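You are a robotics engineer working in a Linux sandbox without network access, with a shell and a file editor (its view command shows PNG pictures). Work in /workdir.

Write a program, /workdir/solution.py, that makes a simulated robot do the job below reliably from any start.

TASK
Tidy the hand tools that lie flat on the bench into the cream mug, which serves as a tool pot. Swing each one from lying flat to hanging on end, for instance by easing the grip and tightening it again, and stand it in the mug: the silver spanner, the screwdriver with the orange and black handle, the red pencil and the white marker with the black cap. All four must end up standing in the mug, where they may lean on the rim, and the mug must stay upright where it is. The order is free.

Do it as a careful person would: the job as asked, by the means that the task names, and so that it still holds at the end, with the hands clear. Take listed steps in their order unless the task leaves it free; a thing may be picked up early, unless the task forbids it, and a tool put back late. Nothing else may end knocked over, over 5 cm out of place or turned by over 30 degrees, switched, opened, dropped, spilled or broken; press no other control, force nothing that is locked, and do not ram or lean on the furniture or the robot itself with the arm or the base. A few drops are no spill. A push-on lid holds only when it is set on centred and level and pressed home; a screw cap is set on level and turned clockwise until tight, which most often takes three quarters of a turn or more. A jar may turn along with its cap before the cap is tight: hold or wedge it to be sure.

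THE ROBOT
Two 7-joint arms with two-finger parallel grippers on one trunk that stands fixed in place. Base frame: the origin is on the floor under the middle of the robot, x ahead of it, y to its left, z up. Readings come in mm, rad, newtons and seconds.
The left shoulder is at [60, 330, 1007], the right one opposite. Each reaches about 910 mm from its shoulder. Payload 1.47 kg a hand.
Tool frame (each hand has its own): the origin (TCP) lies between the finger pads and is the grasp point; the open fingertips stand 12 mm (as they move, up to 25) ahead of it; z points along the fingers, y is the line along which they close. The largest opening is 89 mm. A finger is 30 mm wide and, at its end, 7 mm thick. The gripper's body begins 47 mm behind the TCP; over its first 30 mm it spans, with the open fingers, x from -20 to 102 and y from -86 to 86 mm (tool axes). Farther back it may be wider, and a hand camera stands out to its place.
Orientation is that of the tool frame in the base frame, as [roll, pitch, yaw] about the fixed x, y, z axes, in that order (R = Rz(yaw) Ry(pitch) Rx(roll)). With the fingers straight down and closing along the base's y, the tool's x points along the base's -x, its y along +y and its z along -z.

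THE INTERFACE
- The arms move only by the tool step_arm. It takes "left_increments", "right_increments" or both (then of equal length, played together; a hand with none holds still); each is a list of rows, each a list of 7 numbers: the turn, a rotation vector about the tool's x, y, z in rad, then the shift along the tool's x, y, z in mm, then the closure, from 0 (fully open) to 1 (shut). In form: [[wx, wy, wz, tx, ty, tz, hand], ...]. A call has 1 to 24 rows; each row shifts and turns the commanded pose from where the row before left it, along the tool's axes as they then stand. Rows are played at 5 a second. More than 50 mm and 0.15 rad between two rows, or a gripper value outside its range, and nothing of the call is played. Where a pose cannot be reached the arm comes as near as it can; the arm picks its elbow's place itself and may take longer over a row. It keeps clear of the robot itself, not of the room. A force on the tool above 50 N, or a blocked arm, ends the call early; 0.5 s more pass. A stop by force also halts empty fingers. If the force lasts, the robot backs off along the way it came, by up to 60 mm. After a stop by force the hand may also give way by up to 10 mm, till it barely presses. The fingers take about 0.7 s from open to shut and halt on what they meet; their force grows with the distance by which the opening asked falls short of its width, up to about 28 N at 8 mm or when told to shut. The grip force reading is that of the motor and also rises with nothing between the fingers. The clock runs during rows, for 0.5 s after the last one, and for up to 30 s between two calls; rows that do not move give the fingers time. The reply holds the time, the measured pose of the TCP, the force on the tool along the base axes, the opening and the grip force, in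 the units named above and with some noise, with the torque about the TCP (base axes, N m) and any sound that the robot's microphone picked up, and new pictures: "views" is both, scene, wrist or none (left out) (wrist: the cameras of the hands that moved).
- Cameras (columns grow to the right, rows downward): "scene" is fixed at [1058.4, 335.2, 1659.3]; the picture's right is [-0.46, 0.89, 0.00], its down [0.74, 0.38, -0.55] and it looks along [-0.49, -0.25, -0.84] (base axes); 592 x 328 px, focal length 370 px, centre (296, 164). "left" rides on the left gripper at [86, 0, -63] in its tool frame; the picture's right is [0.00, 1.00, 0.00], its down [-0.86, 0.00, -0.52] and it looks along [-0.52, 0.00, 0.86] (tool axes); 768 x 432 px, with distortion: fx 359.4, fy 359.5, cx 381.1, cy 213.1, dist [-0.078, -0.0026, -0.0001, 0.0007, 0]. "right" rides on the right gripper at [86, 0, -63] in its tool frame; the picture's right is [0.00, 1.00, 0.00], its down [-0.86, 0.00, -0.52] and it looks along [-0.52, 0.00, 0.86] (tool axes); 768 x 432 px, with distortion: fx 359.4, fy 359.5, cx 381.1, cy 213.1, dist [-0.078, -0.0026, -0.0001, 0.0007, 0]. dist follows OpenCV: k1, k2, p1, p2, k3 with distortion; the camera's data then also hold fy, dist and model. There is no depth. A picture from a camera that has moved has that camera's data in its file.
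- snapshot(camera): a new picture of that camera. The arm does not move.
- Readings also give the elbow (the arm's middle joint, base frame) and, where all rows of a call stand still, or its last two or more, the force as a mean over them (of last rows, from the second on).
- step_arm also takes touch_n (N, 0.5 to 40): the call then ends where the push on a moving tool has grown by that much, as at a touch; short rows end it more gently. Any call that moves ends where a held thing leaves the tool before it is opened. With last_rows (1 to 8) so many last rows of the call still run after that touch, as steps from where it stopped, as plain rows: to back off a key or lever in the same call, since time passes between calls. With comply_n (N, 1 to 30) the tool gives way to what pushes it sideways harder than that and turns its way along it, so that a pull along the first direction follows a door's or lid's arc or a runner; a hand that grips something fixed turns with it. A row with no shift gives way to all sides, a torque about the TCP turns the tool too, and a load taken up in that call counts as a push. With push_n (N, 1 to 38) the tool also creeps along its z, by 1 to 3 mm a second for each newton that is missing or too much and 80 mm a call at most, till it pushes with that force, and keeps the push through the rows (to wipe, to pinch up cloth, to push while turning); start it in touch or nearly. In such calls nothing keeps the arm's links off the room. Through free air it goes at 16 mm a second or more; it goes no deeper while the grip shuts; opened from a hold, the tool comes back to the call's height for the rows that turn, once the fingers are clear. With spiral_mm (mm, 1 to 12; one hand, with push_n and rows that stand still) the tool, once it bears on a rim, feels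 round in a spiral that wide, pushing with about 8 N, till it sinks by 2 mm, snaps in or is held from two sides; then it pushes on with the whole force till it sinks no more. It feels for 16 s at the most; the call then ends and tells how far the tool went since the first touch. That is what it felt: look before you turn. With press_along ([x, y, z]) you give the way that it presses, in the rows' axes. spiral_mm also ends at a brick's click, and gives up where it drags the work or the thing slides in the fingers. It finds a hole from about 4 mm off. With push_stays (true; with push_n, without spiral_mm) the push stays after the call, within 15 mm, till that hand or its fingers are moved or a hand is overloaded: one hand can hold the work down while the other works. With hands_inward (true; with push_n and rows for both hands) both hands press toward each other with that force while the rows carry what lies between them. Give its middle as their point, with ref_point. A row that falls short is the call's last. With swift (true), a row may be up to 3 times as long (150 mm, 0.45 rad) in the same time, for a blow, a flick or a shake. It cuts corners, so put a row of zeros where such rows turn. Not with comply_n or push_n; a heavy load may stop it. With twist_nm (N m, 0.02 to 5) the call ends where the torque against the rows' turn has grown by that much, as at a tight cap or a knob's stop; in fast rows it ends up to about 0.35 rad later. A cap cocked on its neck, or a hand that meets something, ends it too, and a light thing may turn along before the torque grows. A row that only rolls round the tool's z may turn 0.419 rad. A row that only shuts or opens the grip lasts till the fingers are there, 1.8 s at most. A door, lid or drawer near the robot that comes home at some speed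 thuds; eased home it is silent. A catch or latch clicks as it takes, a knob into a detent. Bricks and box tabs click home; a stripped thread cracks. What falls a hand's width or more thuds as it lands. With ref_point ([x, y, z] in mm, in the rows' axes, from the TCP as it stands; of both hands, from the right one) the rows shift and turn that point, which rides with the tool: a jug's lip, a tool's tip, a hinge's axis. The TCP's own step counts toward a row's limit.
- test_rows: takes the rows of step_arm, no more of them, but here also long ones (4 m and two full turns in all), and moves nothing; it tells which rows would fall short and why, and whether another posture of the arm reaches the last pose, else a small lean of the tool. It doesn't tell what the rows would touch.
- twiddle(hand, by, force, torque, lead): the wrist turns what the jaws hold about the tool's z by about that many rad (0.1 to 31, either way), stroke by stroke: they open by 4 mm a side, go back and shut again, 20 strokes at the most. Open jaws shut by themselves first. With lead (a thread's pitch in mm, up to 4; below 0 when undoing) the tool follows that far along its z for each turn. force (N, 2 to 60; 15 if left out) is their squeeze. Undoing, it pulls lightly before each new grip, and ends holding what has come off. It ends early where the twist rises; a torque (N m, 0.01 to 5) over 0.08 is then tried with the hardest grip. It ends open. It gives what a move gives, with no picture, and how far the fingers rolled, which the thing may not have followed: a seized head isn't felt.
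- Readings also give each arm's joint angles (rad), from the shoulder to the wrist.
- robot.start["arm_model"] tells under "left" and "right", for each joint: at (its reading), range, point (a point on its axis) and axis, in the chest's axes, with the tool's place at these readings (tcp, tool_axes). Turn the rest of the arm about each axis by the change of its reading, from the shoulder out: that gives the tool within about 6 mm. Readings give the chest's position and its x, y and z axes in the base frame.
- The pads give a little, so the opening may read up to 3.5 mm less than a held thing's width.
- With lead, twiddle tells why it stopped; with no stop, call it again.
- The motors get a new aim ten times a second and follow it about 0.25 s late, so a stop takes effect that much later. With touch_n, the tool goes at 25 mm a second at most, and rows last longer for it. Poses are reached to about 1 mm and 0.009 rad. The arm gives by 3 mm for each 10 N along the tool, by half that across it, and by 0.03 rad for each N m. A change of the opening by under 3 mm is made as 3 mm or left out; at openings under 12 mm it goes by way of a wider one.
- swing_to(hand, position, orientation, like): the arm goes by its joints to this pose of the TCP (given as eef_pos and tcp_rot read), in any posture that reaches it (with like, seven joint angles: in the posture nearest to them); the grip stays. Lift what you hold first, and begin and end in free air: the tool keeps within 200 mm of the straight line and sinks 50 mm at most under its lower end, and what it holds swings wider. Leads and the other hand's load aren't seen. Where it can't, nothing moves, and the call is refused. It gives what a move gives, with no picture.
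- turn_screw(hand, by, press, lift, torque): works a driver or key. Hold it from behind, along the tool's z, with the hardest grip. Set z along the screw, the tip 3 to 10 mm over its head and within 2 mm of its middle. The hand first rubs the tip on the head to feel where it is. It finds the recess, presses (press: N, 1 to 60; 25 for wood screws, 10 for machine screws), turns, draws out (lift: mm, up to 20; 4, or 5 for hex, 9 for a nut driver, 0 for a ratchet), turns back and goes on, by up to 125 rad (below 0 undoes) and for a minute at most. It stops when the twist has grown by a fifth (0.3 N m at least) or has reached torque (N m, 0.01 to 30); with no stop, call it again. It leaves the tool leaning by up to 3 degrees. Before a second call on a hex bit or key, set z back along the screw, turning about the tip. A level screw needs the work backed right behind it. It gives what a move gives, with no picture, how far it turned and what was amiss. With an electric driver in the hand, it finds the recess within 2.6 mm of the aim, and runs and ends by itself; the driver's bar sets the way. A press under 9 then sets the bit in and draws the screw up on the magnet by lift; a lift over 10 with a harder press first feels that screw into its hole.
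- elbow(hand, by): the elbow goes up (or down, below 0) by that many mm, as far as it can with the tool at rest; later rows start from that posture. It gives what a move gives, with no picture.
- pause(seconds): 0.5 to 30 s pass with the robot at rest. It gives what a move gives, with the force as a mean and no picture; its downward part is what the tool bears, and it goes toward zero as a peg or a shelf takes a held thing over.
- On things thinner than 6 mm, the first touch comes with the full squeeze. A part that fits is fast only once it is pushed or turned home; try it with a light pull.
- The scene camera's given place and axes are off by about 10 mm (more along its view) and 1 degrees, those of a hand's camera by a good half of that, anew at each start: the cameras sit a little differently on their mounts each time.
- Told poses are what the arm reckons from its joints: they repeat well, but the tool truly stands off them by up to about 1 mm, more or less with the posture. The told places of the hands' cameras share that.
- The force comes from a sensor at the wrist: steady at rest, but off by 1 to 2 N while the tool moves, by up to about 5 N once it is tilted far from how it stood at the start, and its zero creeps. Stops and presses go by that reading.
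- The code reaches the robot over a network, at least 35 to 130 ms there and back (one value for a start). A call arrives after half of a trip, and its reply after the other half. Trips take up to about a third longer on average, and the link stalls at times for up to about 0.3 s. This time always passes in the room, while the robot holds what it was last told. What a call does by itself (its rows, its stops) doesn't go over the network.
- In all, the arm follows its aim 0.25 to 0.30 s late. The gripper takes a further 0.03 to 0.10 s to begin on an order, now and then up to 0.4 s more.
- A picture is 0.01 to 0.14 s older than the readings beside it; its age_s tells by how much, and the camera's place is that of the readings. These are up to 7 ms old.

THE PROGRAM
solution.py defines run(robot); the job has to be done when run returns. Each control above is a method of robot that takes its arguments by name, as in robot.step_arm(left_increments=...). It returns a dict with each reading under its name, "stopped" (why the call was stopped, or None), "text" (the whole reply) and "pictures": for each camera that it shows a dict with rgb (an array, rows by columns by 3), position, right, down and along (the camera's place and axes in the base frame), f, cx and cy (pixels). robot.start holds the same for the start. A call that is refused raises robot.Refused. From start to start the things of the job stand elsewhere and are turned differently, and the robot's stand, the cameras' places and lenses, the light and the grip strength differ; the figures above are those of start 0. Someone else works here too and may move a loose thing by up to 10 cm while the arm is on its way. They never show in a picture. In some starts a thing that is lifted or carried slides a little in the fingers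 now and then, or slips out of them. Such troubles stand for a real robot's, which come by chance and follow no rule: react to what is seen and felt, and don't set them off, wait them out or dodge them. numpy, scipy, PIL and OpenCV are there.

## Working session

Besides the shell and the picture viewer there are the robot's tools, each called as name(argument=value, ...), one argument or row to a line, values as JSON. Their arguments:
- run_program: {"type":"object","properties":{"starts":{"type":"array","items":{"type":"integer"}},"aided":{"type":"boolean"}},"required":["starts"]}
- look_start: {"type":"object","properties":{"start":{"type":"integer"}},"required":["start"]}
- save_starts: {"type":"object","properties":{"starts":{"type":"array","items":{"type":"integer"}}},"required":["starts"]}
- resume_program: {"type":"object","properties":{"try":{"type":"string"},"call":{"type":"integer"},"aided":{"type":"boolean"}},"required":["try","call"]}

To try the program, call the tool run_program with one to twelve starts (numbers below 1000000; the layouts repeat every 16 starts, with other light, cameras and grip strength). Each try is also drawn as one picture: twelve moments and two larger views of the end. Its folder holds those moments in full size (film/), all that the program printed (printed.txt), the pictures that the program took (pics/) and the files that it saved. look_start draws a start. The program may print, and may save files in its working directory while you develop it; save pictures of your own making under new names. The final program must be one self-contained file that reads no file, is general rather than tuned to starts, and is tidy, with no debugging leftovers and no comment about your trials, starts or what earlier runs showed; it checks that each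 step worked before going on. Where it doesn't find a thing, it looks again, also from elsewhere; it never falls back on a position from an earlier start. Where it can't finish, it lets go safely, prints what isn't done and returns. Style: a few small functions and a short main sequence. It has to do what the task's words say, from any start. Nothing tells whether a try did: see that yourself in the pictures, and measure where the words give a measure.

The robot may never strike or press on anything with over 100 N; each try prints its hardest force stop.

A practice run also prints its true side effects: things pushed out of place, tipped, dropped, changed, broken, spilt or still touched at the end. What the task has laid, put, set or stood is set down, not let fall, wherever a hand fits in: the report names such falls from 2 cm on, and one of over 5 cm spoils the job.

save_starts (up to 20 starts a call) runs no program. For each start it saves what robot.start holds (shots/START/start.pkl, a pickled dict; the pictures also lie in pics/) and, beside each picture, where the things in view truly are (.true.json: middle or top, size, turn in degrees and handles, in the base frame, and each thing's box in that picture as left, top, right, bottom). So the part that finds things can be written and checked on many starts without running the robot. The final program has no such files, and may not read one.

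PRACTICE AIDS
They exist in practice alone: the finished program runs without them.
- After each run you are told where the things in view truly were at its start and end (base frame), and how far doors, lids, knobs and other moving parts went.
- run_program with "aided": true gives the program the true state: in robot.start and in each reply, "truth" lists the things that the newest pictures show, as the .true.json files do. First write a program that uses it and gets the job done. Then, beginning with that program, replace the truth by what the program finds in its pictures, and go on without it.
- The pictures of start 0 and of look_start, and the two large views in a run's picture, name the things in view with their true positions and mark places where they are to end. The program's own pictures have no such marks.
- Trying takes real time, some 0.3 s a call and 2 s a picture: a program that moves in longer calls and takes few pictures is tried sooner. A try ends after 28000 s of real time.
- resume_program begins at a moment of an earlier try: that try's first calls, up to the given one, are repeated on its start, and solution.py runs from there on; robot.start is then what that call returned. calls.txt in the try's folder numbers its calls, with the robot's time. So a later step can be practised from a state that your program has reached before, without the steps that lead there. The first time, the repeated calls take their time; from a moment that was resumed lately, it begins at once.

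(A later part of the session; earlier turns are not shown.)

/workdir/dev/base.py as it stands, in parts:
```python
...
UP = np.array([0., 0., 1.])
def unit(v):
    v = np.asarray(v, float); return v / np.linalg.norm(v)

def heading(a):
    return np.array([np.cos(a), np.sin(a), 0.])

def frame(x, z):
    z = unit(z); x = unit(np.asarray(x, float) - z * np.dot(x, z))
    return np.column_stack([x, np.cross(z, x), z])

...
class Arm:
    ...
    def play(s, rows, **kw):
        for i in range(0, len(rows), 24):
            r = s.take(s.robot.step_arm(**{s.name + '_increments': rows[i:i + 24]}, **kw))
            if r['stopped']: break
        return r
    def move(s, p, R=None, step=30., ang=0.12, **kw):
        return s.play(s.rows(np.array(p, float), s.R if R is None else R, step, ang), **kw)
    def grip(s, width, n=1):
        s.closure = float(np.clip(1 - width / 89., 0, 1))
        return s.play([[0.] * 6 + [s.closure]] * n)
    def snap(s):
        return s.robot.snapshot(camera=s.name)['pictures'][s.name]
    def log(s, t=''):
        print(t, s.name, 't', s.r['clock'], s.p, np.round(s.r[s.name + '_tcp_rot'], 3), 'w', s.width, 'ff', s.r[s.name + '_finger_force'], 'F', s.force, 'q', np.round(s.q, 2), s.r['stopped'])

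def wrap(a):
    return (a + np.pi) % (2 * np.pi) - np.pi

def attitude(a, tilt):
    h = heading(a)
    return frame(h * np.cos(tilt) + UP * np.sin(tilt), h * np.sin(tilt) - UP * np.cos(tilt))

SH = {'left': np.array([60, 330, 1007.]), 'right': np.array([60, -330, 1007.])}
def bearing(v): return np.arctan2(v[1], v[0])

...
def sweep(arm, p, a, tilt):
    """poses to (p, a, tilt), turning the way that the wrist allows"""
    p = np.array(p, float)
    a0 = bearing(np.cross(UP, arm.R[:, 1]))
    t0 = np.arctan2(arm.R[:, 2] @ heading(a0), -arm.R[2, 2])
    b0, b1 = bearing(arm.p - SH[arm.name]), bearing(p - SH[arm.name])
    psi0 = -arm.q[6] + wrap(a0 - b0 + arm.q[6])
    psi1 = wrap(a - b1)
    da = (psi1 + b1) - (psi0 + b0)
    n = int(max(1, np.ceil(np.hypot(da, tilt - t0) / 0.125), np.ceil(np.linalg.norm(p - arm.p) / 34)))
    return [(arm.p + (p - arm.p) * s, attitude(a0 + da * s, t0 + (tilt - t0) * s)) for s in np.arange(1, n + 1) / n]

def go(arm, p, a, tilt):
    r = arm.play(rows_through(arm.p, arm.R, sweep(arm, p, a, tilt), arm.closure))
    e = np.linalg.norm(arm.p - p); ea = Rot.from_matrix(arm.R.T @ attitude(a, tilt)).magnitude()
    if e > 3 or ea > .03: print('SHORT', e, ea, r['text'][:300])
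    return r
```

run_program(
  starts=[0],
  aided=true,
)

```text
start 0: the program ran to its end; ended at 354 s after 158 calls; force stops 0; side effects: none; picture: runs/003_start0/film.png
truly, at the start (base frame, mm): spanner middle [638.0, 392.0, 754.0], turned -88.0 degrees; mug middle [688.0, 95.0, 797.0], turned 77.0 degrees; cross screwdriver middle [612.0, -47.0, 765.0], turned -16.0 degrees; pencil middle [747.0, 392.0, 754.0], turned -89.0 degrees; whiteboard marker middle [677.0, -176.0, 759.0], turned -90.0 degrees; black marker cap middle [620.0, -176.0, 759.0], turned -90.0 degrees
truly, at the end (base frame, mm): spanner middle [638.0, 392.0, 754.0], turned -88.0 degrees; mug middle [688.0, 95.0, 797.0], turned 77.0 degrees; cross screwdriver middle [708.0, 99.0, 851.0], turned -140.0 degrees; pencil middle [747.0, 392.0, 754.0], turned -89.0 degrees; whiteboard marker middle [678.0, 92.0, 834.0], turned 11.0 degrees
truly, parts that move: parts scale tare button slides from 0 (shut) to 2 (open) mm: -0 at the start, -0 to -0 on the way, -0 at the end; tight bore of the green idler wheel slides from 0 (shut) to 5 (open) mm: 0 at the start, 0 to 0 on the way, 0 at the end; lens focus ring turns from 0 (shut) to 120 (open) degrees: 0 at the start, 0 to 0 on the way, 0 at the end; camera head turns from 0 (shut) to 40 (open) degrees: 0 at the start, 0 to 0 on the way, 0 at the end; gear motor shaft turns from 0 (shut) to 360 (open) degrees: 0 at the start, 0 to 0 on the way, 0 at the end
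f 27.4 F [-0.4 -0.3 -1.3] q [ 0.93  0.68 -0.74  1.    0.44  1.59 -0.49] None
swung right t 329.8 [ 602.   -13.2 1041.1] [-2.285 -1.569 -0.034] w 33.1 ff 28.1 F [ 1.  -0.8 -3.4] q [ 0.99  0.13 -0.58  2.23  2.59  0.88 -2.68] None
SHORT 223.073263358797 2.611580809429295 clock: 330.7
left_eef_pos: [372.8, 291.6, 1151.8]
left_tcp_rot: [-3.14, -0.209, 1.682]
left_wrist_force: [-0.6, -0.7, -0.4]
left_torque: [0.11, -0.09, 0.01]
left_width: 88.8
left_finger_force: 0.1
left_joint angles: [2.519, -1.393, -0.511, 1.728, -0.967, 2.742, -3.058]
left_elbow: [302.9, 473.2, 110
watch left t 330.7 [ 372.8  291.6 1151.8] [-3.14  -0.209  1.682] w 88.8 ff 0.1 F [-0.6 -0.7 -0.4] q [ 2.52 -1.39 -0.51  1.73 -0.97  2.74 -3.06] None
over right t 332.3 [ 696.    88.2 1055.2] [-3.002 -1.442  0.697] w 33.1 ff 28.1 F [ 0.9 -0.6 -3.2] q [ 0.99  0.54 -0.55  1.62  2.46  0.59 -2.29] None
    cross screwdriver [695.0, 91.0, 988.0] yaw -140.0 tilt 83 [884.0, 1091.0]
in right t 336.0 [695.8  85.7 985.2] [-2.988 -1.435  0.673] w 33.1 ff 28.2 F [ 0.8 -0.8 -3.1] q [ 0.97  0.63 -0.55  1.67  2.6   0.7  -2.41] None
in right t 339.0 [713.7 101.3 933.8] [-3.03  -1.307  0.716] w 33.1 ff 28.1 F [ 0.6 -0.5 -2.6] q [ 0.94  0.78 -0.51  1.51  2.49  0.59 -2.26] None
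floor right t 341.0 [713.6 101.5 924.7] [-3.025 -1.298  0.719] w 33.1 ff 27.6 F [ 0.7 -0.5 -2. ] q [ 0.93  0.79 -0.51  1.51  2.48  0.6  -2.26] stopped in row 7 (right hand): the force on the tool changed by as much as was asked; the commanded pose now lies on the row's line, as far along as the tool got
foot at [ 2.21387393  1.15001047 10.23526378]
    cross screwdriver [706.0, 97.0, 858.0] yaw -139.0 tilt 75 [755.0, 961.0]
open right t 342.7 [713.6 101.5 924.7] [-3.025 -1.298  0.721] w 46.4 ff 0.1 F [ 0.6 -0.4 -1.7] q [ 0.93  0.79 -0.51  1.51  2.48  0.6  -2.26] None
    whiteboard marker [678.0, 92.0, 834.0] yaw 11.0 tilt 180 [778.0, 890.0]
    pencil [747.0, 392.0, 754.0] yaw -89.0 tilt 0 [750.0, 758.0]
    spanner [638.0, 392.0, 754.0] yaw -88.0 tilt 1 [748.0, 759.0]
    cross screwdriver [708.0, 99.0, 851.0] yaw -140.0 tilt 46 [766.0, 936.0]
    mug [688.0, 95.0, 797.0] yaw 77.0 tilt 0 [750.0, 845.0]
SHORT 112.21871501670294 1.9963590991113602 clock: 347.1
left_eef_pos: [372.8, 291.4, 1151.8]
left_tcp_rot: [-3.14, -0.209, 1.682]
left_wrist_force: [-1.1, -0.6, -0.5]
left_torque: [0.1, -0.16, -0.03]
left_width: 88.8
left_finger_force: 0.2
left_joint angles: [2.519, -1.393, -0.511, 1.728, -0.967, 2.74, -3.058]
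left_elbow: [302.9, 473.2, 1103
```

```bash
cd /workdir; cat > dev/pr.sh <<'EOF'
#!/bin/bash
grep -vE "^(left_|right_|chest|$)" runs/$1*/printed.txt | sed -e 's/stopped in row/STOP/; s/the force on the tool changed.*/touch/; s/e+00//g' | cut -c1-${2:-170}
EOF
chmod +x dev/pr.sh; dev/pr.sh 003 | head -48
```

```text
mug [683.72592997  76.48696877 750.        ]
SHORT 66.25149054926996 2.007194768559865 clock: 4.1
park left t 4.1 [ 403.3  268.9 1075.4] [-3.14  -0.209  1.693] w 88.8 ff 0.0 F [-0.7 -0.8  0.1] q [ 2.57 -1.61 -0.58  1.9  -1.15  2.72 -3.06] None
park right t 9.6 [ 399.7 -330.3 1049.7] [ 3.141 -0.498  0.298] w 88.8 ff 0.1 F [ 0.   0.5 -0.1] q [-0.14 -0.87  0.03  2.66  0.28  0.9  -0.54] None
above whiteboard marker right t 14.2 [ 721.9 -175.3  900.8] [-3.138 -0.004  0.006] w 34.8 ff 0.1 F [-0.6 -0.1  0. ] q [ 0.06  0.86  0.31  1.   -0.24  1.31  0.33] None
touch right t 17.9 [ 722.3 -175.   774.9] [ 3.141  2.000e-03 -3.000e-03] w 34.8 ff 0.1 F [-0.4 -0.4  1. ] q [ 0.04  0.99  0.31  1.13 -0.3   1.06  0.37] STOP 6 (right hand
shut right t 19.8 [ 722.3 -175.1  775.8] [-3.141  2.000e-03  5.000e-03] w 16.8 ff 28.0 F [0.  0.  0.1] q [ 0.04  0.99  0.31  1.14 -0.3   1.06  0.36] None
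foot [-122.26912665    0.29859277   16.8       ]
lift right t 21.6 [ 720.9 -175.   906.1] [ 3.142 -0.004  0.004] w 16.8 ff 28.3 F [-0.1 -0.1 -0.2] q [ 0.06  0.85  0.33  1.   -0.25  1.32  0.34] None
turned right t 24.0 [ 603.4  -11.3 1039.7] [-3.136  0.005  0.824] w 16.8 ff 27.1 F [ 0.   0.1 -0.4] q [ 0.25  0.66  0.52  0.97 -0.3   1.58 -0.16] None
swung right t 27.4 [ 603.4  -12.4 1040.2] [ 1.239 -1.564  2.731] w 16.8 ff 27.8 F [ 1.4 -0.5 -2.6] q [-0.73  1.56  1.68  2.33  0.15 -0.77 -1.68] None
SHORT 144.92873511528637 2.6195803986510433 clock: 28.3
watch left t 28.3 [ 403.2  269.1 1075.3] [-3.14  -0.209  1.693] w 88.8 ff 0.1 F [-0.3 -0.6 -0.6] q [ 2.57 -1.61 -0.58  1.9  -1.15  2.72 -3.06] None
over right t 29.8 [ 669.9   84.4 1009.2] [ 2.176 -1.531  1.789] w 16.8 ff 28.4 F [ 1.3 -0.7 -2.9] q [-0.36  1.57  1.61  1.88  0.09 -0.7  -1.69] None
    whiteboard marker [680.0, 97.0, 964.0] yaw 14.0 tilt 178 [908.0, 1020.0]
in right t 33.5 [668.2  82.9 939.8] [ 2.204 -1.529  1.77 ] w 16.8 ff 28.3 F [ 1.3 -0.4 -2.6] q [-0.37  1.75  1.56  1.88 -0.09 -0.68 -1.7 ] None
in right t 36.1 [667.2  88.5 891.7] [ 2.291 -1.489  1.674] w 16.8 ff 28.0 F [ 1.1 -0.4 -2.5] q [-0.35  1.84  1.52  1.83 -0.16 -0.67 -1.73] None
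floor right t 38.6 [667.8  87.9 880.5] [ 2.153 -1.484  1.813] w 16.8 ff 27.7 F [ 1.4 -0.4 -1.3] q [-0.34  1.82  1.46  1.81 -0.26 -0.67 -1.63] STOP 9 (right hand): touch
foot at [-1.7493984 13.2212654  7.9119715]
    whiteboard marker [679.0, 98.0, 835.0] yaw 14.0 tilt 175 [778.0, 892.0]
open right t 40.3 [667.7  87.9 880.5] [ 2.155 -1.484  1.812] w 29.2 ff 0.1 F [ 1.2 -0.4 -2.3] q [-0.34  1.82  1.46  1.81 -0.25 -0.67 -1.63] None
    whiteboard marker [681.0, 91.0, 834.0] yaw 13.0 tilt 180 [778.0, 890.0]
    mug [688.0, 95.0, 797.0] yaw 77.0 tilt 0 [750.0, 845.0]
SHORT 66.24658481763424 1.998329135139018 clock: 44.7
SHORT 427.9191460431558 0.22906733579169875 clock: 55.0
above pencil left t 55.0 [ 403.   269.4 1075.3] [-3.14  -0.209  1.682] w 25.6 ff 0.1 F [-0.4 -0.6  0.2] q [ 2.57 -1.61 -0.58  1.9  -1.15  2.72 -3.07] None
touch left t 112.9 [ 403.   269.4 1075.3] [-3.14  -0.209  1.682] w 25.6 ff 0.0 F [-0.6 -0.5  0. ] q [ 2.57 -1.61 -0.58  1.9  -1.15  2.72 -3.07] None
shut left t 115.0 [ 403.   269.2 1076.3] [-3.14  -0.209  1.682] w 0.0 ff 22.6 F [-0.4 -0.8 -0.4] q [ 2.58 -1.62 -0.57  1.89 -1.15  2.73 -3.06] None
foot [-68.58927677 347.95327142 322.3       ]
lift left t 115.8 [ 403.   269.2 1076.3] [-3.14  -0.209  1.682] w 0.0 ff 22.5 F [-0.4 -0.8 -0.4] q [ 2.58 -1.62 -0.57  1.89 -1.15  2.73 -3.06] None
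SHORT 223.58390546115348 2.32298250309589 clock: 116.7
turned left t 116.7 [ 403.   269.2 1076.3] [-3.14  -0.209  1.682] w 0.0 ff 22.5 F [-0.4 -0.8 -0.3] q [ 2.58 -1.62 -0.57  1.89 -1.15  2.73 -3.06] None
SHORT 0.0 2.510331866962281 clock: 117.5
swung left t 117.5 [ 403.   269.2 1076.3] [-3.14  -0.209  1.682] w 0.0 ff 22.4 F [-0.3 -0.8 -0.3] q [ 2.58 -1.62 -0.57  1.89 -1.15  2.73 -3.06] None
watch right t 121.2 [ 549.  -109.7  991. ] [ 0.029 -1.483 -2.239] w 88.3 ff 0.0 F [ 1.2 -0.7 -2.7] q [ 1.96 -1.54 -1.82  2.57 -0.66 -0.52 -1.09] None
over left t 122.0 [ 403.   269.1 1076.3] [-3.14  -0.209  1.682] w 0.0 ff 22.4 F [-0.7 -0.6 -0.3] q [ 2.58 -1.62 -0.57  1.89 -1.15  2.73 -3.06] None
    pencil [747.0, 392.0, 754.0] yaw -89.0 tilt 0 [750.0, 758.0]
in left t 124.0 [ 403.   269.1 1076.3] [-3.14  -0.209  1.682] w 0.0 ff 23.2 F [-0.7 -0.6 -0.3] q [ 2.58 -1.62 -0.57  1.89 -1.15  2.73 -3.06] None
in left t 125.7 [ 403.   269.1 1076.3] [-3.14  -0.209  1.682] w 0.0 ff 23.1 F [-0.6 -0.5 -0.3] q [ 2.58 -1.62 -0.57  1.89 -1.15  2.73 -3.06] None
floor left t 170.8 [ 403.   269.1 1076.3] [-3.14  -0.209  1.682] w 0.0 ff 23.1 F [-0.8 -0.6 -0.7] q [ 2.58 -1.62 -0.57  1.89 -1.15  2.73 -3.06] None
foot at [ 64.57979276 231.06025185  -3.75912661]
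    pencil [747.0, 392.0, 754.0] yaw -89.0 tilt 0 [750.0, 758.0]
open left t 172.5 [ 403.   269.1 1076.3] [-3.14  -0.209  1.682] w 19.9 ff 0.1 F [-0.8 -0.5 -0.7] q [ 2.58 -1.62 -0.57  1.89 -1.15  2.73 -3.06] None
    whiteboard marker [681.0, 91.0, 834.0] yaw 13.0 tilt 180 [778.0, 890.0]
    pencil [747.0, 392.0, 754.0] yaw -89.0 tilt 0 [750.0, 758.0]
    mug [688.0, 95.0, 797.0] yaw 77.0 tilt 0 [750.0, 845.0]
SHORT 381.5803423888082 2.3241915690948107 clock: 181.0
SHORT 112.15007802048106 1.9963590991113602 clock: 182.0
```

```bash
cd /workdir; ls runs/003_start0/pics | grep png | tr '\n' ' '; ls runs/003_start0/film
```

```text
000_left.png 000_right.png 000_scene.png 007_right.png 020_left.png 021_scene.png 026_left.png 027_scene.png 031_left.png 032_scene.png 037_right.png 042_left.png 073_right.png 074_scene.png 092_right.png 093_scene.png 097_right.png 098_scene.png 102_left.png 106_left.png 132_right.png 133_scene.png 149_right.png 150_scene.png 154_right.png 155_scene.png 159_left.png 163_right.png 174_left.png 175_scene.png 179_left.png 180_scene.png 184_left.png 185_scene.png 189_right.png 00_0s.png
01_27s.png
02_44s.png
03_67s.png
04_89s.png
05_113s.png
06_153s.png
07_185s.png
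08_234s.png
09_281s.png
10_318s.png
11_354s.png
```

View /workdir/runs/003_start0/film.png

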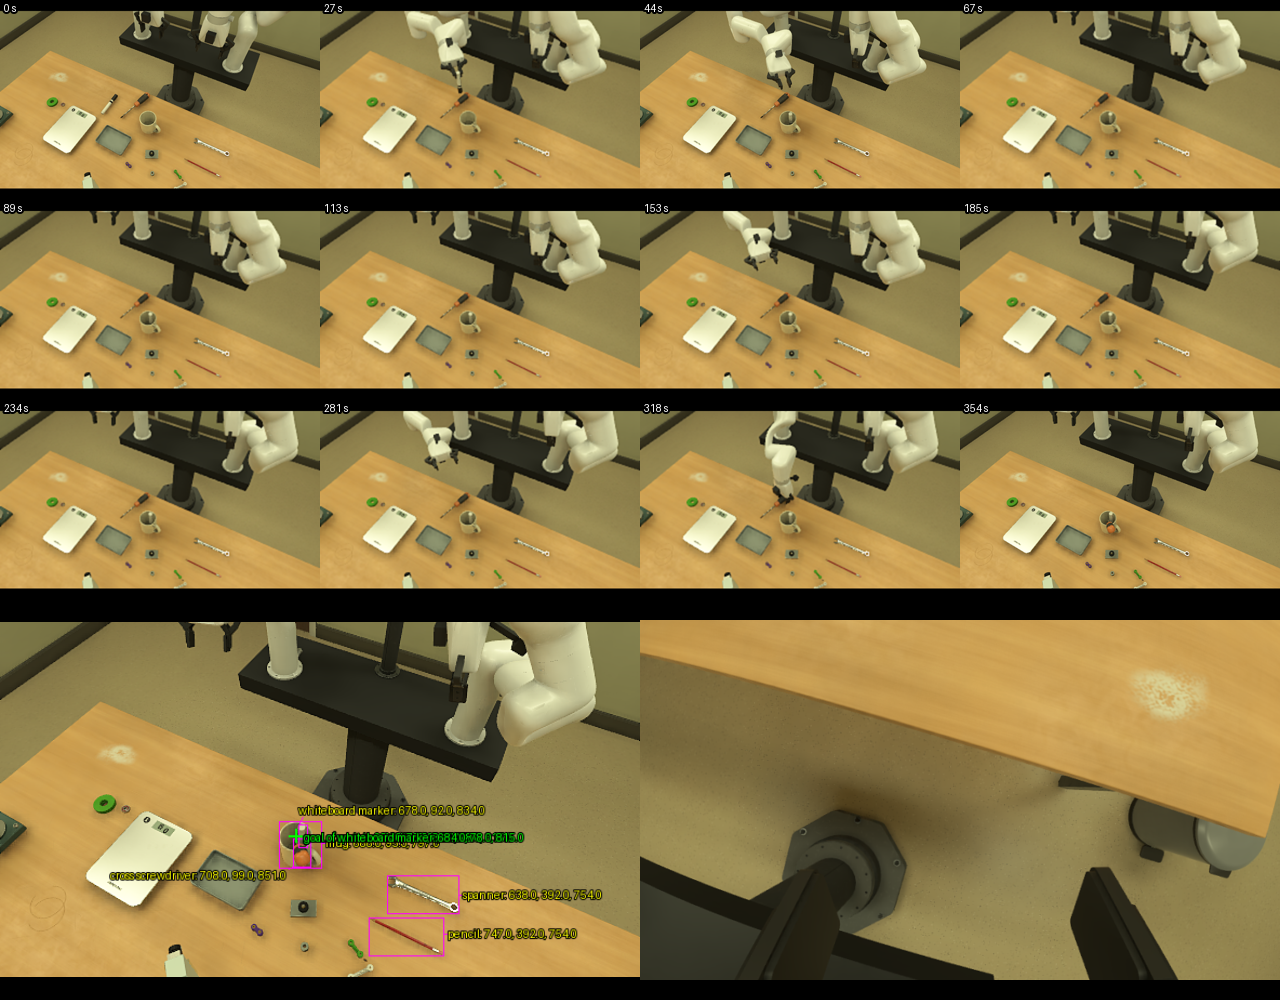

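```bash
cd /workdir && python3 - <<'EOF'
s=open('dev/base.py').read()
s=s.replace("psi0 = -arm.q[6] + wrap(a0 - b0 + arm.q[6])","j = arm.q[6] * (1 if arm.name == 'left' else -1)\n    psi0 = j + wrap(a0 - b0 - j)")
s=s.replace("""        return s.robot.snapshot(camera=s.name)['pictures'][s.name]""","""        r = s.robot.snapshot(camera=s.name)
        REC.append(dict(tag=tag, hand=s.name, pic=r['pictures'][s.name], p=s.p, R=s.R, width=s.width, truth=r.get('truth'), other={n: (a.p, a.R, a.width) for n, a in ARMS.items()}))
        for t in r.get('truth', []): T[t['name']] = t
        return r['pictures'][s.name]""").replace("def snap(s):","def snap(s, tag=''):").replace("UP = np","REC = []; ARMS = {}; T = {}\nUP = np",1)
s=s.replace("print(t, s.name, 't', s.r['clock'], s.p, np.round(s.r[s.name + '_tcp_rot'], 3), 'w', s.width, 'ff', s.r[s.name + '_finger_force'], 'F', s.force, 'q', np.round(s.q, 2), s.r['stopped'])",
"print(t, s.name[0], s.r['clock'], s.p.round().astype(int), 'w', s.width, 'F', s.force, 'q', np.round(s.q, 1), 'elb', int(s.r[s.name + '_elbow'][2]), 'STOP' if s.r['stopped'] else '')")
s=s.replace("r['text'][:300]","r['stopped']")
open('dev/base.py','w').write(s)
EOF
cat > dev/e3.py <<'EOF'
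def show(names, mug):
    for n in names:
        t = T[n]; print('     ', n[:8], (np.array(t['centre']) - mug).round(), 'yaw', t['yaw'], 'tilt', t['tilt'], t['foot_top_z'])
def aim(arm, target, a, tilt, dist):
    R = attitude(a, tilt); v = R @ np.array([-0.517, 0, 0.856])
    go(arm, np.array(target) - v * dist - R @ np.array([86, 0, -63.]), a, tilt)
def run(robot):
    try: job(robot)
    finally: pickle.dump(REC, open('rec.pkl', 'wb'))
def job(robot):
    A = {n: Arm(robot, n) for n in ['left', 'right']}; ARMS.update(A)
    T.update({t['name']: t for t in robot.start['truth']})
    rad = np.radians
    park = lambda a, s: go(a, [400, 330 * s, 1100], -0.3 * s, 0.5)
    for n, a in A.items():
        s = 1 if n == 'left' else -1
        go(a, [380, 330 * s, 1120], bearing(-a.R[:, 0]) + np.pi + s * 1.2, 0); a.log('out')
    for n, a in A.items():
        s = 1 if n == 'left' else -1; y = 50 + 210 * s
        for tgt, h, tl, d in [([620, y, 750], 80 * s, 15, 370), ([640, y, 750], 0, 40, 420), ([560, y, 750], -80 * s, 31, 330), ([580, y - 80 * s, 750], -20 * s, 20, 330)]:
            aim(a, tgt, rad(h), rad(tl), d); a.log('survey'); a.snap('survey')
        park(a, s)
    jobs = [('whiteboard marker', 'right', 15, 20), ('cross screwdriver', 'right', -110, 10), ('spanner', 'left', 165, 15), ('pencil', 'left', 85, 15)]
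    done = []
    for name, hand, az, e in jobs:
        arm = A[hand]; other = A['left' if hand == 'right' else 'right']; s = 1 if hand == 'left' else -1
        for k in range(2):
            t = T[name]; c = np.array(t['centre']); u = heading(rad(t['yaw'])); al = 0
            if name == 'whiteboard marker':
                u = unit((c - T['black marker cap']['centre']) * [1, 1, 0]); top = c + 56 * u; length, back, w, zc, r = 133, 11, 17, 9, 9.5
                if top[0] > 760: top = top - 133 * u; u = -u
            elif name == 'pencil':
                if u[0] > 0: u = -u
                top = c + 86 * u; length, back, w, zc, r = 172, 22, 8, 4, 4
            elif name == 'spanner':
                u = -u; top = c + 87 * u; length, back, w, zc, r = 174, 45, 14, 4, 6
            else:
                top = c + 102 * u; length, back, w, zc, r = 204, 78, 7, 15.5, 15; al = rad(12)
            g = top - back * u; g[2] = 750
            arm.grip(w + 16 if k else 89)
            if k == 0: aim(arm, top - length / 2 * u - u * 20, bearing(u), rad(15), 260)
            else: go(arm, g + UP * 75, bearing(u), -al)
            arm.log('above ' + name); arm.snap('above%d ' % k + name)
        Rg = attitude(bearing(u), -al); g = g - Rg[:, 2] * [1, 1, 0] * (25 - zc)
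        arm.move(g + UP * 35, Rg)
        arm.move(g + UP * 20, Rg, step=2, touch_n=3); arm.log('touch')
        arm.move(arm.p + UP * 1.0)
        arm.grip(0); arm.log('shut'); arm.snap('shut ' + name)
        f = top - length * u; f[2] = 750 + zc
        foot = arm.R.T @ (f - arm.p); ax = arm.R.T @ u
        arm.move(arm.p + UP * 115); arm.log('lift'); arm.snap('lift ' + name)
        mug = np.array(T['mug']['centre']) - 17.5 * heading(rad(T['mug']['yaw'])); mug[2] = 750
        b = bearing(mug - SH[hand]) - s * 0.7
        go(arm, mug - heading(b) * 200 + UP * 150, b, 0); arm.log('turned')
        bo = bearing(mug - SH[other.name]) - s * 0.25
        aim(other, mug + UP * 140 - heading(b) * 40, bo, rad(65), 330); other.log('watch'); other.snap('empty ' + name)
        go(arm, mug - heading(b) * 110 + UP * (120 - foot[0]), b, np.pi / 2 - al); arm.log('swung'); other.snap('swung ' + name)
        mug = np.array(T['mug']['centre']) - 17.5 * heading(rad(T['mug']['yaw'])); mug[2] = 750
        lean = heading(rad(az)); F = mug + e * lean + UP * 8
        def pose(beta, h):
            x = UP * np.cos(beta) + lean * np.sin(beta)
            R = frame(heading(b), x) @ frame([0, 0, 1], ax).T
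            return F + UP * h - R @ foot, R
        beta = np.arctan2(34 - e - r - 2, 88) if name != 'whiteboard marker' else 0
        arm.move(*pose(beta / 2, 112)); arm.log('over'); other.snap('over ' + name)
        show([name], mug)
        arm.move(*pose(beta / 2, 60), step=10, touch_n=3); arm.log('in')
        arm.move(*pose(beta, 12), step=10, touch_n=3); arm.log('in')
        arm.move(*pose(beta, -10), step=2, touch_n=2); arm.log('floor'); print('foot at', (arm.p + arm.R @ foot - mug).round(1))
        other.snap('floor ' + name)
        show([name], mug)
        arm.grip(w + 12, 3)
        arm.move(arm.p - arm.R[:, 2] * 40 + UP * 5, step=10)
        arm.move(arm.p - heading(b) * 90 + UP * 130)
        done.append(name)
        other.snap('left ' + name)
        show(done + ['mug'], mug)
        arm.grip(89)
        aim(arm, mug + UP * 120, b, rad(60), 280); arm.snap('side ' + name)
        park(other, -s)
        aim(arm, mug + UP * 120, b, rad(35), 260); arm.snap('top ' + name); arm.log('top')
        show(done, mug)
        park(arm, s)
EOF
cat dev/base.py dev/e3.py > solution.py
```

```text
(no output)
```

run_program(
  starts=[0],
  aided=true,
)

```text
start 0: the program ran to its end; ended at 250 s after 162 calls; force stops 0; side effects: none; picture: runs/004_start0/film.png
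truly, at the start (base frame, mm): spanner middle [638.0, 392.0, 754.0], turned -88.0 degrees; mug middle [688.0, 95.0, 797.0], turned 77.0 degrees; cross screwdriver middle [612.0, -47.0, 765.0], turned -16.0 degrees; pencil middle [747.0, 392.0, 754.0], turned -89.0 degrees; whiteboard marker middle [677.0, -176.0, 759.0], turned -90.0 degrees; black marker cap middle [620.0, -176.0, 759.0], turned -90.0 degrees
truly, at the end (base frame, mm): spanner middle [675.0, 56.0, 833.0], turned 110.0 degrees; mug middle [688.0, 95.0, 797.0], turned 77.0 degrees; cross screwdriver middle [698.0, 55.0, 857.0], turned -40.0 degrees; pencil middle [688.0, 108.0, 841.0], turned -95.0 degrees; whiteboard marker middle [702.0, 84.0, 834.0], turned 38.0 degrees
truly, parts that move: home key slides from 0 (shut) to 2 (open) mm: -0 at the start, -0 to -0 on the way, -0 at the end; shutter key slides from 0 (shut) to 2 (open) mm: -0 at the start, -0 to -0 on the way, -0 at the end; tilt down key slides from 0 (shut) to 2 (open) mm: -0 at the start, -0 to -0 on the way, -0 at the end; tilt up key slides from 0 (shut) to 2 (open) mm: -0 at the start, -0 to -0 on the way, -0 at the end; elbow down key slides from 0 (shut) to 2 (open) mm: -0 at the start, -0 to -0 on the way, -0 at the end; tight bore of the green idler wheel slides from 0 (shut) to 5 (open) mm: 0 at the start, 0 to 0 on the way, 0 at the end; parts scale tare button slides from 0 (shut) to 2 (open) mm: -0 at the start, -0 to -0 on the way, -0 at the end; lens focus ring turns from 0 (shut) to 120 (open) degrees: 0 at the start, 0 to 0 on the way, 0 at the end
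14. -23. 107.] yaw -40.0 tilt 95 [753.0, 962.0]
      spanner [ -9. -22.  83.] yaw 110.0 tilt 67 [752.0, 915.0]
      mug [ 4. 17. 47.] yaw 77.0 tilt 0 [750.0, 845.0]
top l 193.7 [ 660  124 1029] w 88.8 F [0.5 0.2 0. ] q [ 0.1  0.3  0.1  1.7  0.6  0.8 -1.2] elb 1278 
      whiteboa [18.  6. 84.] yaw 38.0 tilt 180 [778.0, 890.0]
      cross sc [ 14. -23. 107.] yaw -40.0 tilt 95 [753.0, 962.0]
      spanner [ -9. -22.  83.] yaw 110.0 tilt 67 [752.0, 915.0]
above pencil l 201.4 [748 377 922] w 88.8 F [-0.8 -1.1  0.8] q [-0.2  1.   0.5  0.8 -0.7  1.5  1.8] elb 1137 
above pencil l 204.9 [746 456 825] w 23.6 F [-0.2 -0.4  0. ] q [-0.5  1.1  0.6  0.9 -0.6  1.3  1.6] elb 1106 
touch l 208.6 [746 456 776] w 23.6 F [-0.6 -0.4  0.1] q [-0.5  1.1  0.6  0.9 -0.6  1.2  1.6] elb 1089 STOP
shut l 210.7 [746 455 776] w 7.6 F [-0.5 -0.1  0. ] q [-0.5  1.1  0.6  1.  -0.6  1.2  1.6] elb 1091 
lift l 212.4 [746 456 891] w 7.6 F [-0.2  0.2 -0.1] q [-0.4  1.   0.6  0.8 -0.5  1.4  1.6] elb 1120 
turned l 217.6 [590 254 901] w 7.6 F [-0.8  0.1 -0.5] q [-0.9  0.7  1.3  1.8 -0.8  1.2 -0.4] elb 1216 
watch r 221.0 [ 512   62 1058] w 88.8 F [ 0.6  0.3 -1.4] q [-0.9 -1.3  1.4  2.2  1.8  0.5 -0.6] elb 1095 
swung l 224.4 [ 632  176 1020] w 7.6 F [2.3 0.4 1.1] q [-1.3  1.8  1.6  2.2 -0.7  0.2 -1. ] elb 950 
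over l 225.8 [ 677  123 1017] w 7.6 F [2.5 0.7 1.3] q [-1.   1.8  1.6  2.  -0.7  0.1 -1. ] elb 939 
      pencil [  2.  20. 205.] yaw -101.0 tilt 93 [869.0, 1041.0]
in l 228.6 [676 124 966] w 7.6 F [2.5 0.6 1.7] q [-1.1  1.9  1.5  2.  -0.8  0.1 -1.1] elb 901 
in l 231.4 [678 135 915] w 7.6 F [2.2 0.7 1.6] q [-1.1  2.1  1.5  2.  -0.5  0.2 -1.4] elb 867 
floor l 233.8 [678 134 902] w 7.6 F [1.7 0.5 2.7] q [-1.1  2.1  1.5  2.  -0.4  0.2 -1.5] elb 867 STOP
foot at [ 2.1 14.9  6.7]
      pencil [ 3. 27. 92.] yaw -95.0 tilt 97 [756.0, 928.0]
      whiteboa [18.  6. 84.] yaw 38.0 tilt 180 [778.0, 890.0]
      cross sc [ 14. -23. 107.] yaw -40.0 tilt 95 [753.0, 962.0]
      spanner [ -9. -22.  83.] yaw 110.0 tilt 67 [752.0, 915.0]
      pencil [ 4. 30. 91.] yaw -95.0 tilt 100 [756.0, 927.0]
      mug [ 4. 17. 47.] yaw 77.0 tilt 0 [750.0, 845.0]
top l 247.5 [ 660  124 1029] w 88.8 F [0.6 0.7 0. ] q [-0.8  0.6  1.3  1.7 -0.2  0.8 -0.7] elb 1239 
      whiteboa [18.  6. 84.] yaw 38.0 tilt 180 [778.0, 890.0]
      cross sc [ 14. -23. 107.] yaw -40.0 tilt 95 [753.0, 962.0]
      spanner [ -9. -22.  83.] yaw 110.0 tilt 67 [752.0, 915.0]
      pencil [ 4. 30. 91.] yaw -95.0 tilt 100 [756.0, 927.0]
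```

```bash
cd /workdir; dev/pr.sh 004 | grep -vE "^(in|above|shut|lift|out)"
```

```text
survey l 12.0 [ 626  296 1022] w 88.8 F [-0.4 -1.1 -0.1] q [ 0.5  0.3 -0.4  1.5 -0.1  1.3  1.5] elb 1270 
survey l 15.2 [ 550  259 1061] w 88.8 F [ 0.5 -0.5 -1.5] q [ 0.7 -0.4 -0.5  2.4 -0.7  0.5  0.7] elb 1292 
survey l 18.4 [553 301 981] w 88.8 F [1.  1.4 0.9] q [ 1.6 -0.9 -1.5  2.  -0.4  1.1 -1.1] elb 1191 
survey l 21.8 [585 178 986] w 88.8 F [ 0.4  0.3 -0.5] q [ 1.9 -0.2 -1.6  2.1 -0.2  0.7  0.1] elb 1296 
survey r 31.7 [ 626 -196 1020] w 88.8 F [-0.2 -0.4  0.1] q [ 0.2  0.4  0.2  1.4 -0.3  1.4  1.8] elb 1256 
survey r 34.9 [ 550 -160 1061] w 88.8 F [ 0.6  1.  -0.2] q [ 0.2 -0.3  0.1  2.3 -0.5  0.5  0.7] elb 1302 
survey r 38.1 [ 554 -200  983] w 88.8 F [-0.2  0.  -0.2] q [ 0.8  0.  -0.8  2.   0.7  1.  -1.7] elb 1298 
survey r 40.6 [584 -79 984] w 88.8 F [-0.1  0.4  0.1] q [ 1.   0.2 -0.6  2.   0.1  0.7  0.1] elb 1290 
touch r 54.4 [ 722 -175  774] w 32.9 F [-0.5  0.2  0.7] q [ 0.5  1.  -0.5  1.1  0.5  1.1  0. ] elb 1119 STOP
turned r 61.1 [ 627 -114  901] w 16.8 F [0.  0.6 0.1] q [ 0.6  0.5 -0.3  1.5  0.2  1.1 -1. ] elb 1233 
watch l 64.3 [ 510   63 1059] w 88.8 F [ 1.3 -0.6 -1. ] q [ 0.6 -0.3  0.   2.4 -1.7  0.4  2. ] elb 1303 
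swung r 67.7 [653 -28 991] w 16.8 F [ 0.7 -0.8 -2.6] q [ 0.1  0.5  0.1  1.9  1.9  1.2 -2.4] elb 1238 
over r 69.3 [698  67 991] w 16.8 F [ 0.7 -1.  -2.9] q [ 0.2  0.7  0.1  1.5  1.9  1.  -2.4] elb 1198 
      whiteboa [ 18.   5. 196.] yaw 38.0 tilt 179 [890.0, 1002.0]
floor r 77.2 [698  68 879] w 16.8 F [ 0.9 -1.  -2.3] q [ 0.2  0.9  0.1  1.5  2.   1.1 -2.5] elb 1142 STOP
foot at [19.1  5.5  7.1]
      whiteboa [18.  6. 85.] yaw 38.0 tilt 179 [778.0, 891.0]
      whiteboa [18.  6. 84.] yaw 38.0 tilt 180 [778.0, 890.0]
      mug [ 4. 17. 47.] yaw 77.0 tilt 0 [750.0, 845.0]
top r 90.5 [ 670   29 1028] w 88.8 F [ 0.1  0.3 -0.4] q [ 0.5  0.5 -0.1  1.3  0.6  1.  -1.2] elb 1234 
      whiteboa [18.  6. 84.] yaw 38.0 tilt 180 [778.0, 890.0]
touch r 105.5 [637 -54 778] w 22.8 F [-0.4 -0.5  0.2] q [ 0.1  1.   0.4  1.1 -0.2  1.2  0.8] elb 1127 STOP
turned r 112.7 [ 626 -114  900] w 6.0 F [-0.3 -0.1 -0.9] q [-0.2  0.6  0.7  1.5 -0.4  1.2 -0.7] elb 1218 
watch l 115.3 [ 511   60 1059] w 88.8 F [ 0.6 -0.7 -1.7] q [ 0.5 -0.3  0.1  2.4 -1.7  0.4  2. ] elb 1303 
swung r 118.2 [653 -28 993] w 6.0 F [ 0.6 -0.9 -3. ] q [-0.8  1.3  1.5  2.  -0.   0.2 -1.4] elb 1076 
over r 119.8 [675  52 997] w 6.0 F [ 0.4 -1.2 -2.6] q [-0.6  1.4  1.5  1.8 -0.   0.1 -1.4] elb 1061 
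      cross sc [ -6. -11. 222.] yaw -115.0 tilt 92 [869.0, 1074.0]
floor r 127.5 [674  46 884] w 6.0 F [ 0.9 -0.8 -2.2] q [-0.6  1.7  1.4  1.8 -0.1  0.1 -1.6] elb 968 STOP
foot at [-2.4 -9.2  7.2]
      cross sc [ -7. -16. 108.] yaw -117.0 tilt 95 [755.0, 962.0]
      whiteboa [18.  6. 84.] yaw 38.0 tilt 180 [778.0, 890.0]
      cross sc [ -6. -14. 108.] yaw -111.0 tilt 93 [756.0, 961.0]
      mug [ 4. 17. 47.] yaw 77.0 tilt 0 [750.0, 845.0]
top r 140.9 [ 670   28 1029] w 88.8 F [-0.5  0.5  0.4] q [-0.2  0.7  1.   1.4 -0.2  0.9 -0.7] elb 1207 
      whiteboa [18.  6. 84.] yaw 38.0 tilt 180 [778.0, 890.0]
      cross sc [ -6. -14. 108.] yaw -111.0 tilt 93 [756.0, 961.0]
touch l 156.3 [636 434 775] w 29.5 F [-0.2 -0.2  0.2] q [ 0.2  0.7 -0.4  1.7  0.4  0.8  1.2] elb 1203 STOP
turned l 165.4 [590 254 899] w 12.8 F [-0.6  0.1 -1.7] q [ 0.2  0.3 -0.   1.9  0.   1.  -1. ] elb 1273 
watch r 168.6 [ 512   61 1058] w 88.8 F [ 0.9  0.4 -1.3] q [-0.9 -1.3  1.4  2.2  1.8  0.5 -0.6] elb 1088 
swung l 172.0 [633 176 999] w 12.8 F [2.3 0.6 0.3] q [-0.2  0.3  0.1  2.1  1.8  1.3 -2.5] elb 1270 
over l 173.4 [653 104 998] w 12.8 F [2.4 1.  0.2] q [-0.1  0.4  0.2  2.1  2.   1.2 -2.6] elb 1259 
      spanner [-20.   4. 207.] yaw -36.0 tilt 93 [870.0, 1045.0]
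floor l 180.2 [645 105 901] w 12.8 F [1.9 1.  0.8] q [-0.1  0.6  0.2  2.   2.   1.3 -2.8] elb 1215 STOP
foot at [-14.3   3.1  24.8]
      spanner [-25.   5. 111.] yaw -25.0 tilt 95 [774.0, 949.0]
      whiteboa [18.  6. 84.] yaw 38.0 tilt 180 [778.0, 890.0]
      cross sc [ 14. -23. 107.] yaw -40.0 tilt 95 [753.0, 962.0]
      spanner [ -9. -22.  83.] yaw 110.0 tilt 67 [752.0, 915.0]
      mug [ 4. 17. 47.] yaw 77.0 tilt 0 [750.0, 845.0]
top l 193.7 [ 660  124 1029] w 88.8 F [0.5 0.2 0. ] q [ 0.1  0.3  0.1  1.7  0.6  0.8 -1.2] elb 1278 
      whiteboa [18.  6. 84.] yaw 38.0 tilt 180 [778.0, 890.0]
      cross sc [ 14. -23. 107.] yaw -40.0 tilt 95 [753.0, 962.0]
      spanner [ -9. -22.  83.] yaw 110.0 tilt 67 [752.0, 915.0]
touch l 208.6 [746 456 776] w 23.6 F [-0.6 -0.4  0.1] q [-0.5  1.1  0.6  0.9 -0.6  1.2  1.6] elb 1089 STOP
turned l 217.6 [590 254 901] w 7.6 F [-0.8  0.1 -0.5] q [-0.9  0.7  1.3  1.8 -0.8  1.2 -0.4] elb 1216 
watch r 221.0 [ 512   62 1058] w 88.8 F [ 0.6  0.3 -1.4] q [-0.9 -1.3  1.4  2.2  1.8  0.5 -0.6] elb 1095 
swung l 224.4 [ 632  176 1020] w 7.6 F [2.3 0.4 1.1] q [-1.3  1.8  1.6  2.2 -0.7  0.2 -1. ] elb 950 
over l 225.8 [ 677  123 1017] w 7.6 F [2.5 0.7 1.3] q [-1.   1.8  1.6  2.  -0.7  0.1 -1. ] elb 939 
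      pencil [  2.  20. 205.] yaw -101.0 tilt 93 [869.0, 1041.0]
floor l 233.8 [678 134 902] w 7.6 F [1.7 0.5 2.7] q [-1.1  2.1  1.5  2.  -0.4  0.2 -1.5] elb 867 STOP
foot at [ 2.1 14.9  6.7]
      pencil [ 3. 27. 92.] yaw -95.0 tilt 97 [756.0, 928.0]
      whiteboa [18.  6. 84.] yaw 38.0 tilt 180 [778.0, 890.0]
      cross sc [ 14. -23. 107.] yaw -40.0 tilt 95 [753.0, 962.0]
      spanner [ -9. -22.  83.] yaw 110.0 tilt 67 [752.0, 915.0]
      pencil [ 4. 30. 91.] yaw -95.0 tilt 100 [756.0, 927.0]
      mug [ 4. 17. 47.] yaw 77.0 tilt 0 [750.0, 845.0]
top l 247.5 [ 660  124 1029] w 88.8 F [0.6 0.7 0. ] q [-0.8  0.6  1.3  1.7 -0.2  0.8 -0.7] elb 1239 
      whiteboa [18.  6. 84.] yaw 38.0 tilt 180 [778.0, 890.0]
      cross sc [ 14. -23. 107.] yaw -40.0 tilt 95 [753.0, 962.0]
      spanner [ -9. -22.  83.] yaw 110.0 tilt 67 [752.0, 915.0]
      pencil [ 4. 30. 91.] yaw -95.0 tilt 100 [756.0, 927.0]
```

```bash
cd /workdir; cat > dev/sheet.py <<'EOF'
import sys,pickle,glob,cv2,numpy as np
run=glob.glob(f'runs/{sys.argv[1]}*')[0]; tags=sys.argv[2].split(','); cols=int(sys.argv[3]); x0,x1=(map(int,sys.argv[4].split(':')) if len(sys.argv)>4 else (0,768))
R=pickle.load(open(run+'/rec.pkl','rb'))
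ims=[]
for t in tags:
    for r in R:
        if r['tag'].startswith(t):
            im=r['pic']['rgb'][:,x0:x1,::-1].copy(); cv2.putText(im,r['tag'][:24],(3,14),0,.5,(255,255,255),1); ims.append(im)
while len(ims)%cols: ims.append(np.zeros_like(ims[0]))
cv2.imwrite('tmp/a.png',np.vstack([np.hstack(ims[i:i+cols]) for i in range(0,len(ims),cols)]))
EOF
python3 dev/sheet.py 004 over,side,top 4 200:580
```

```text
(no output)
```

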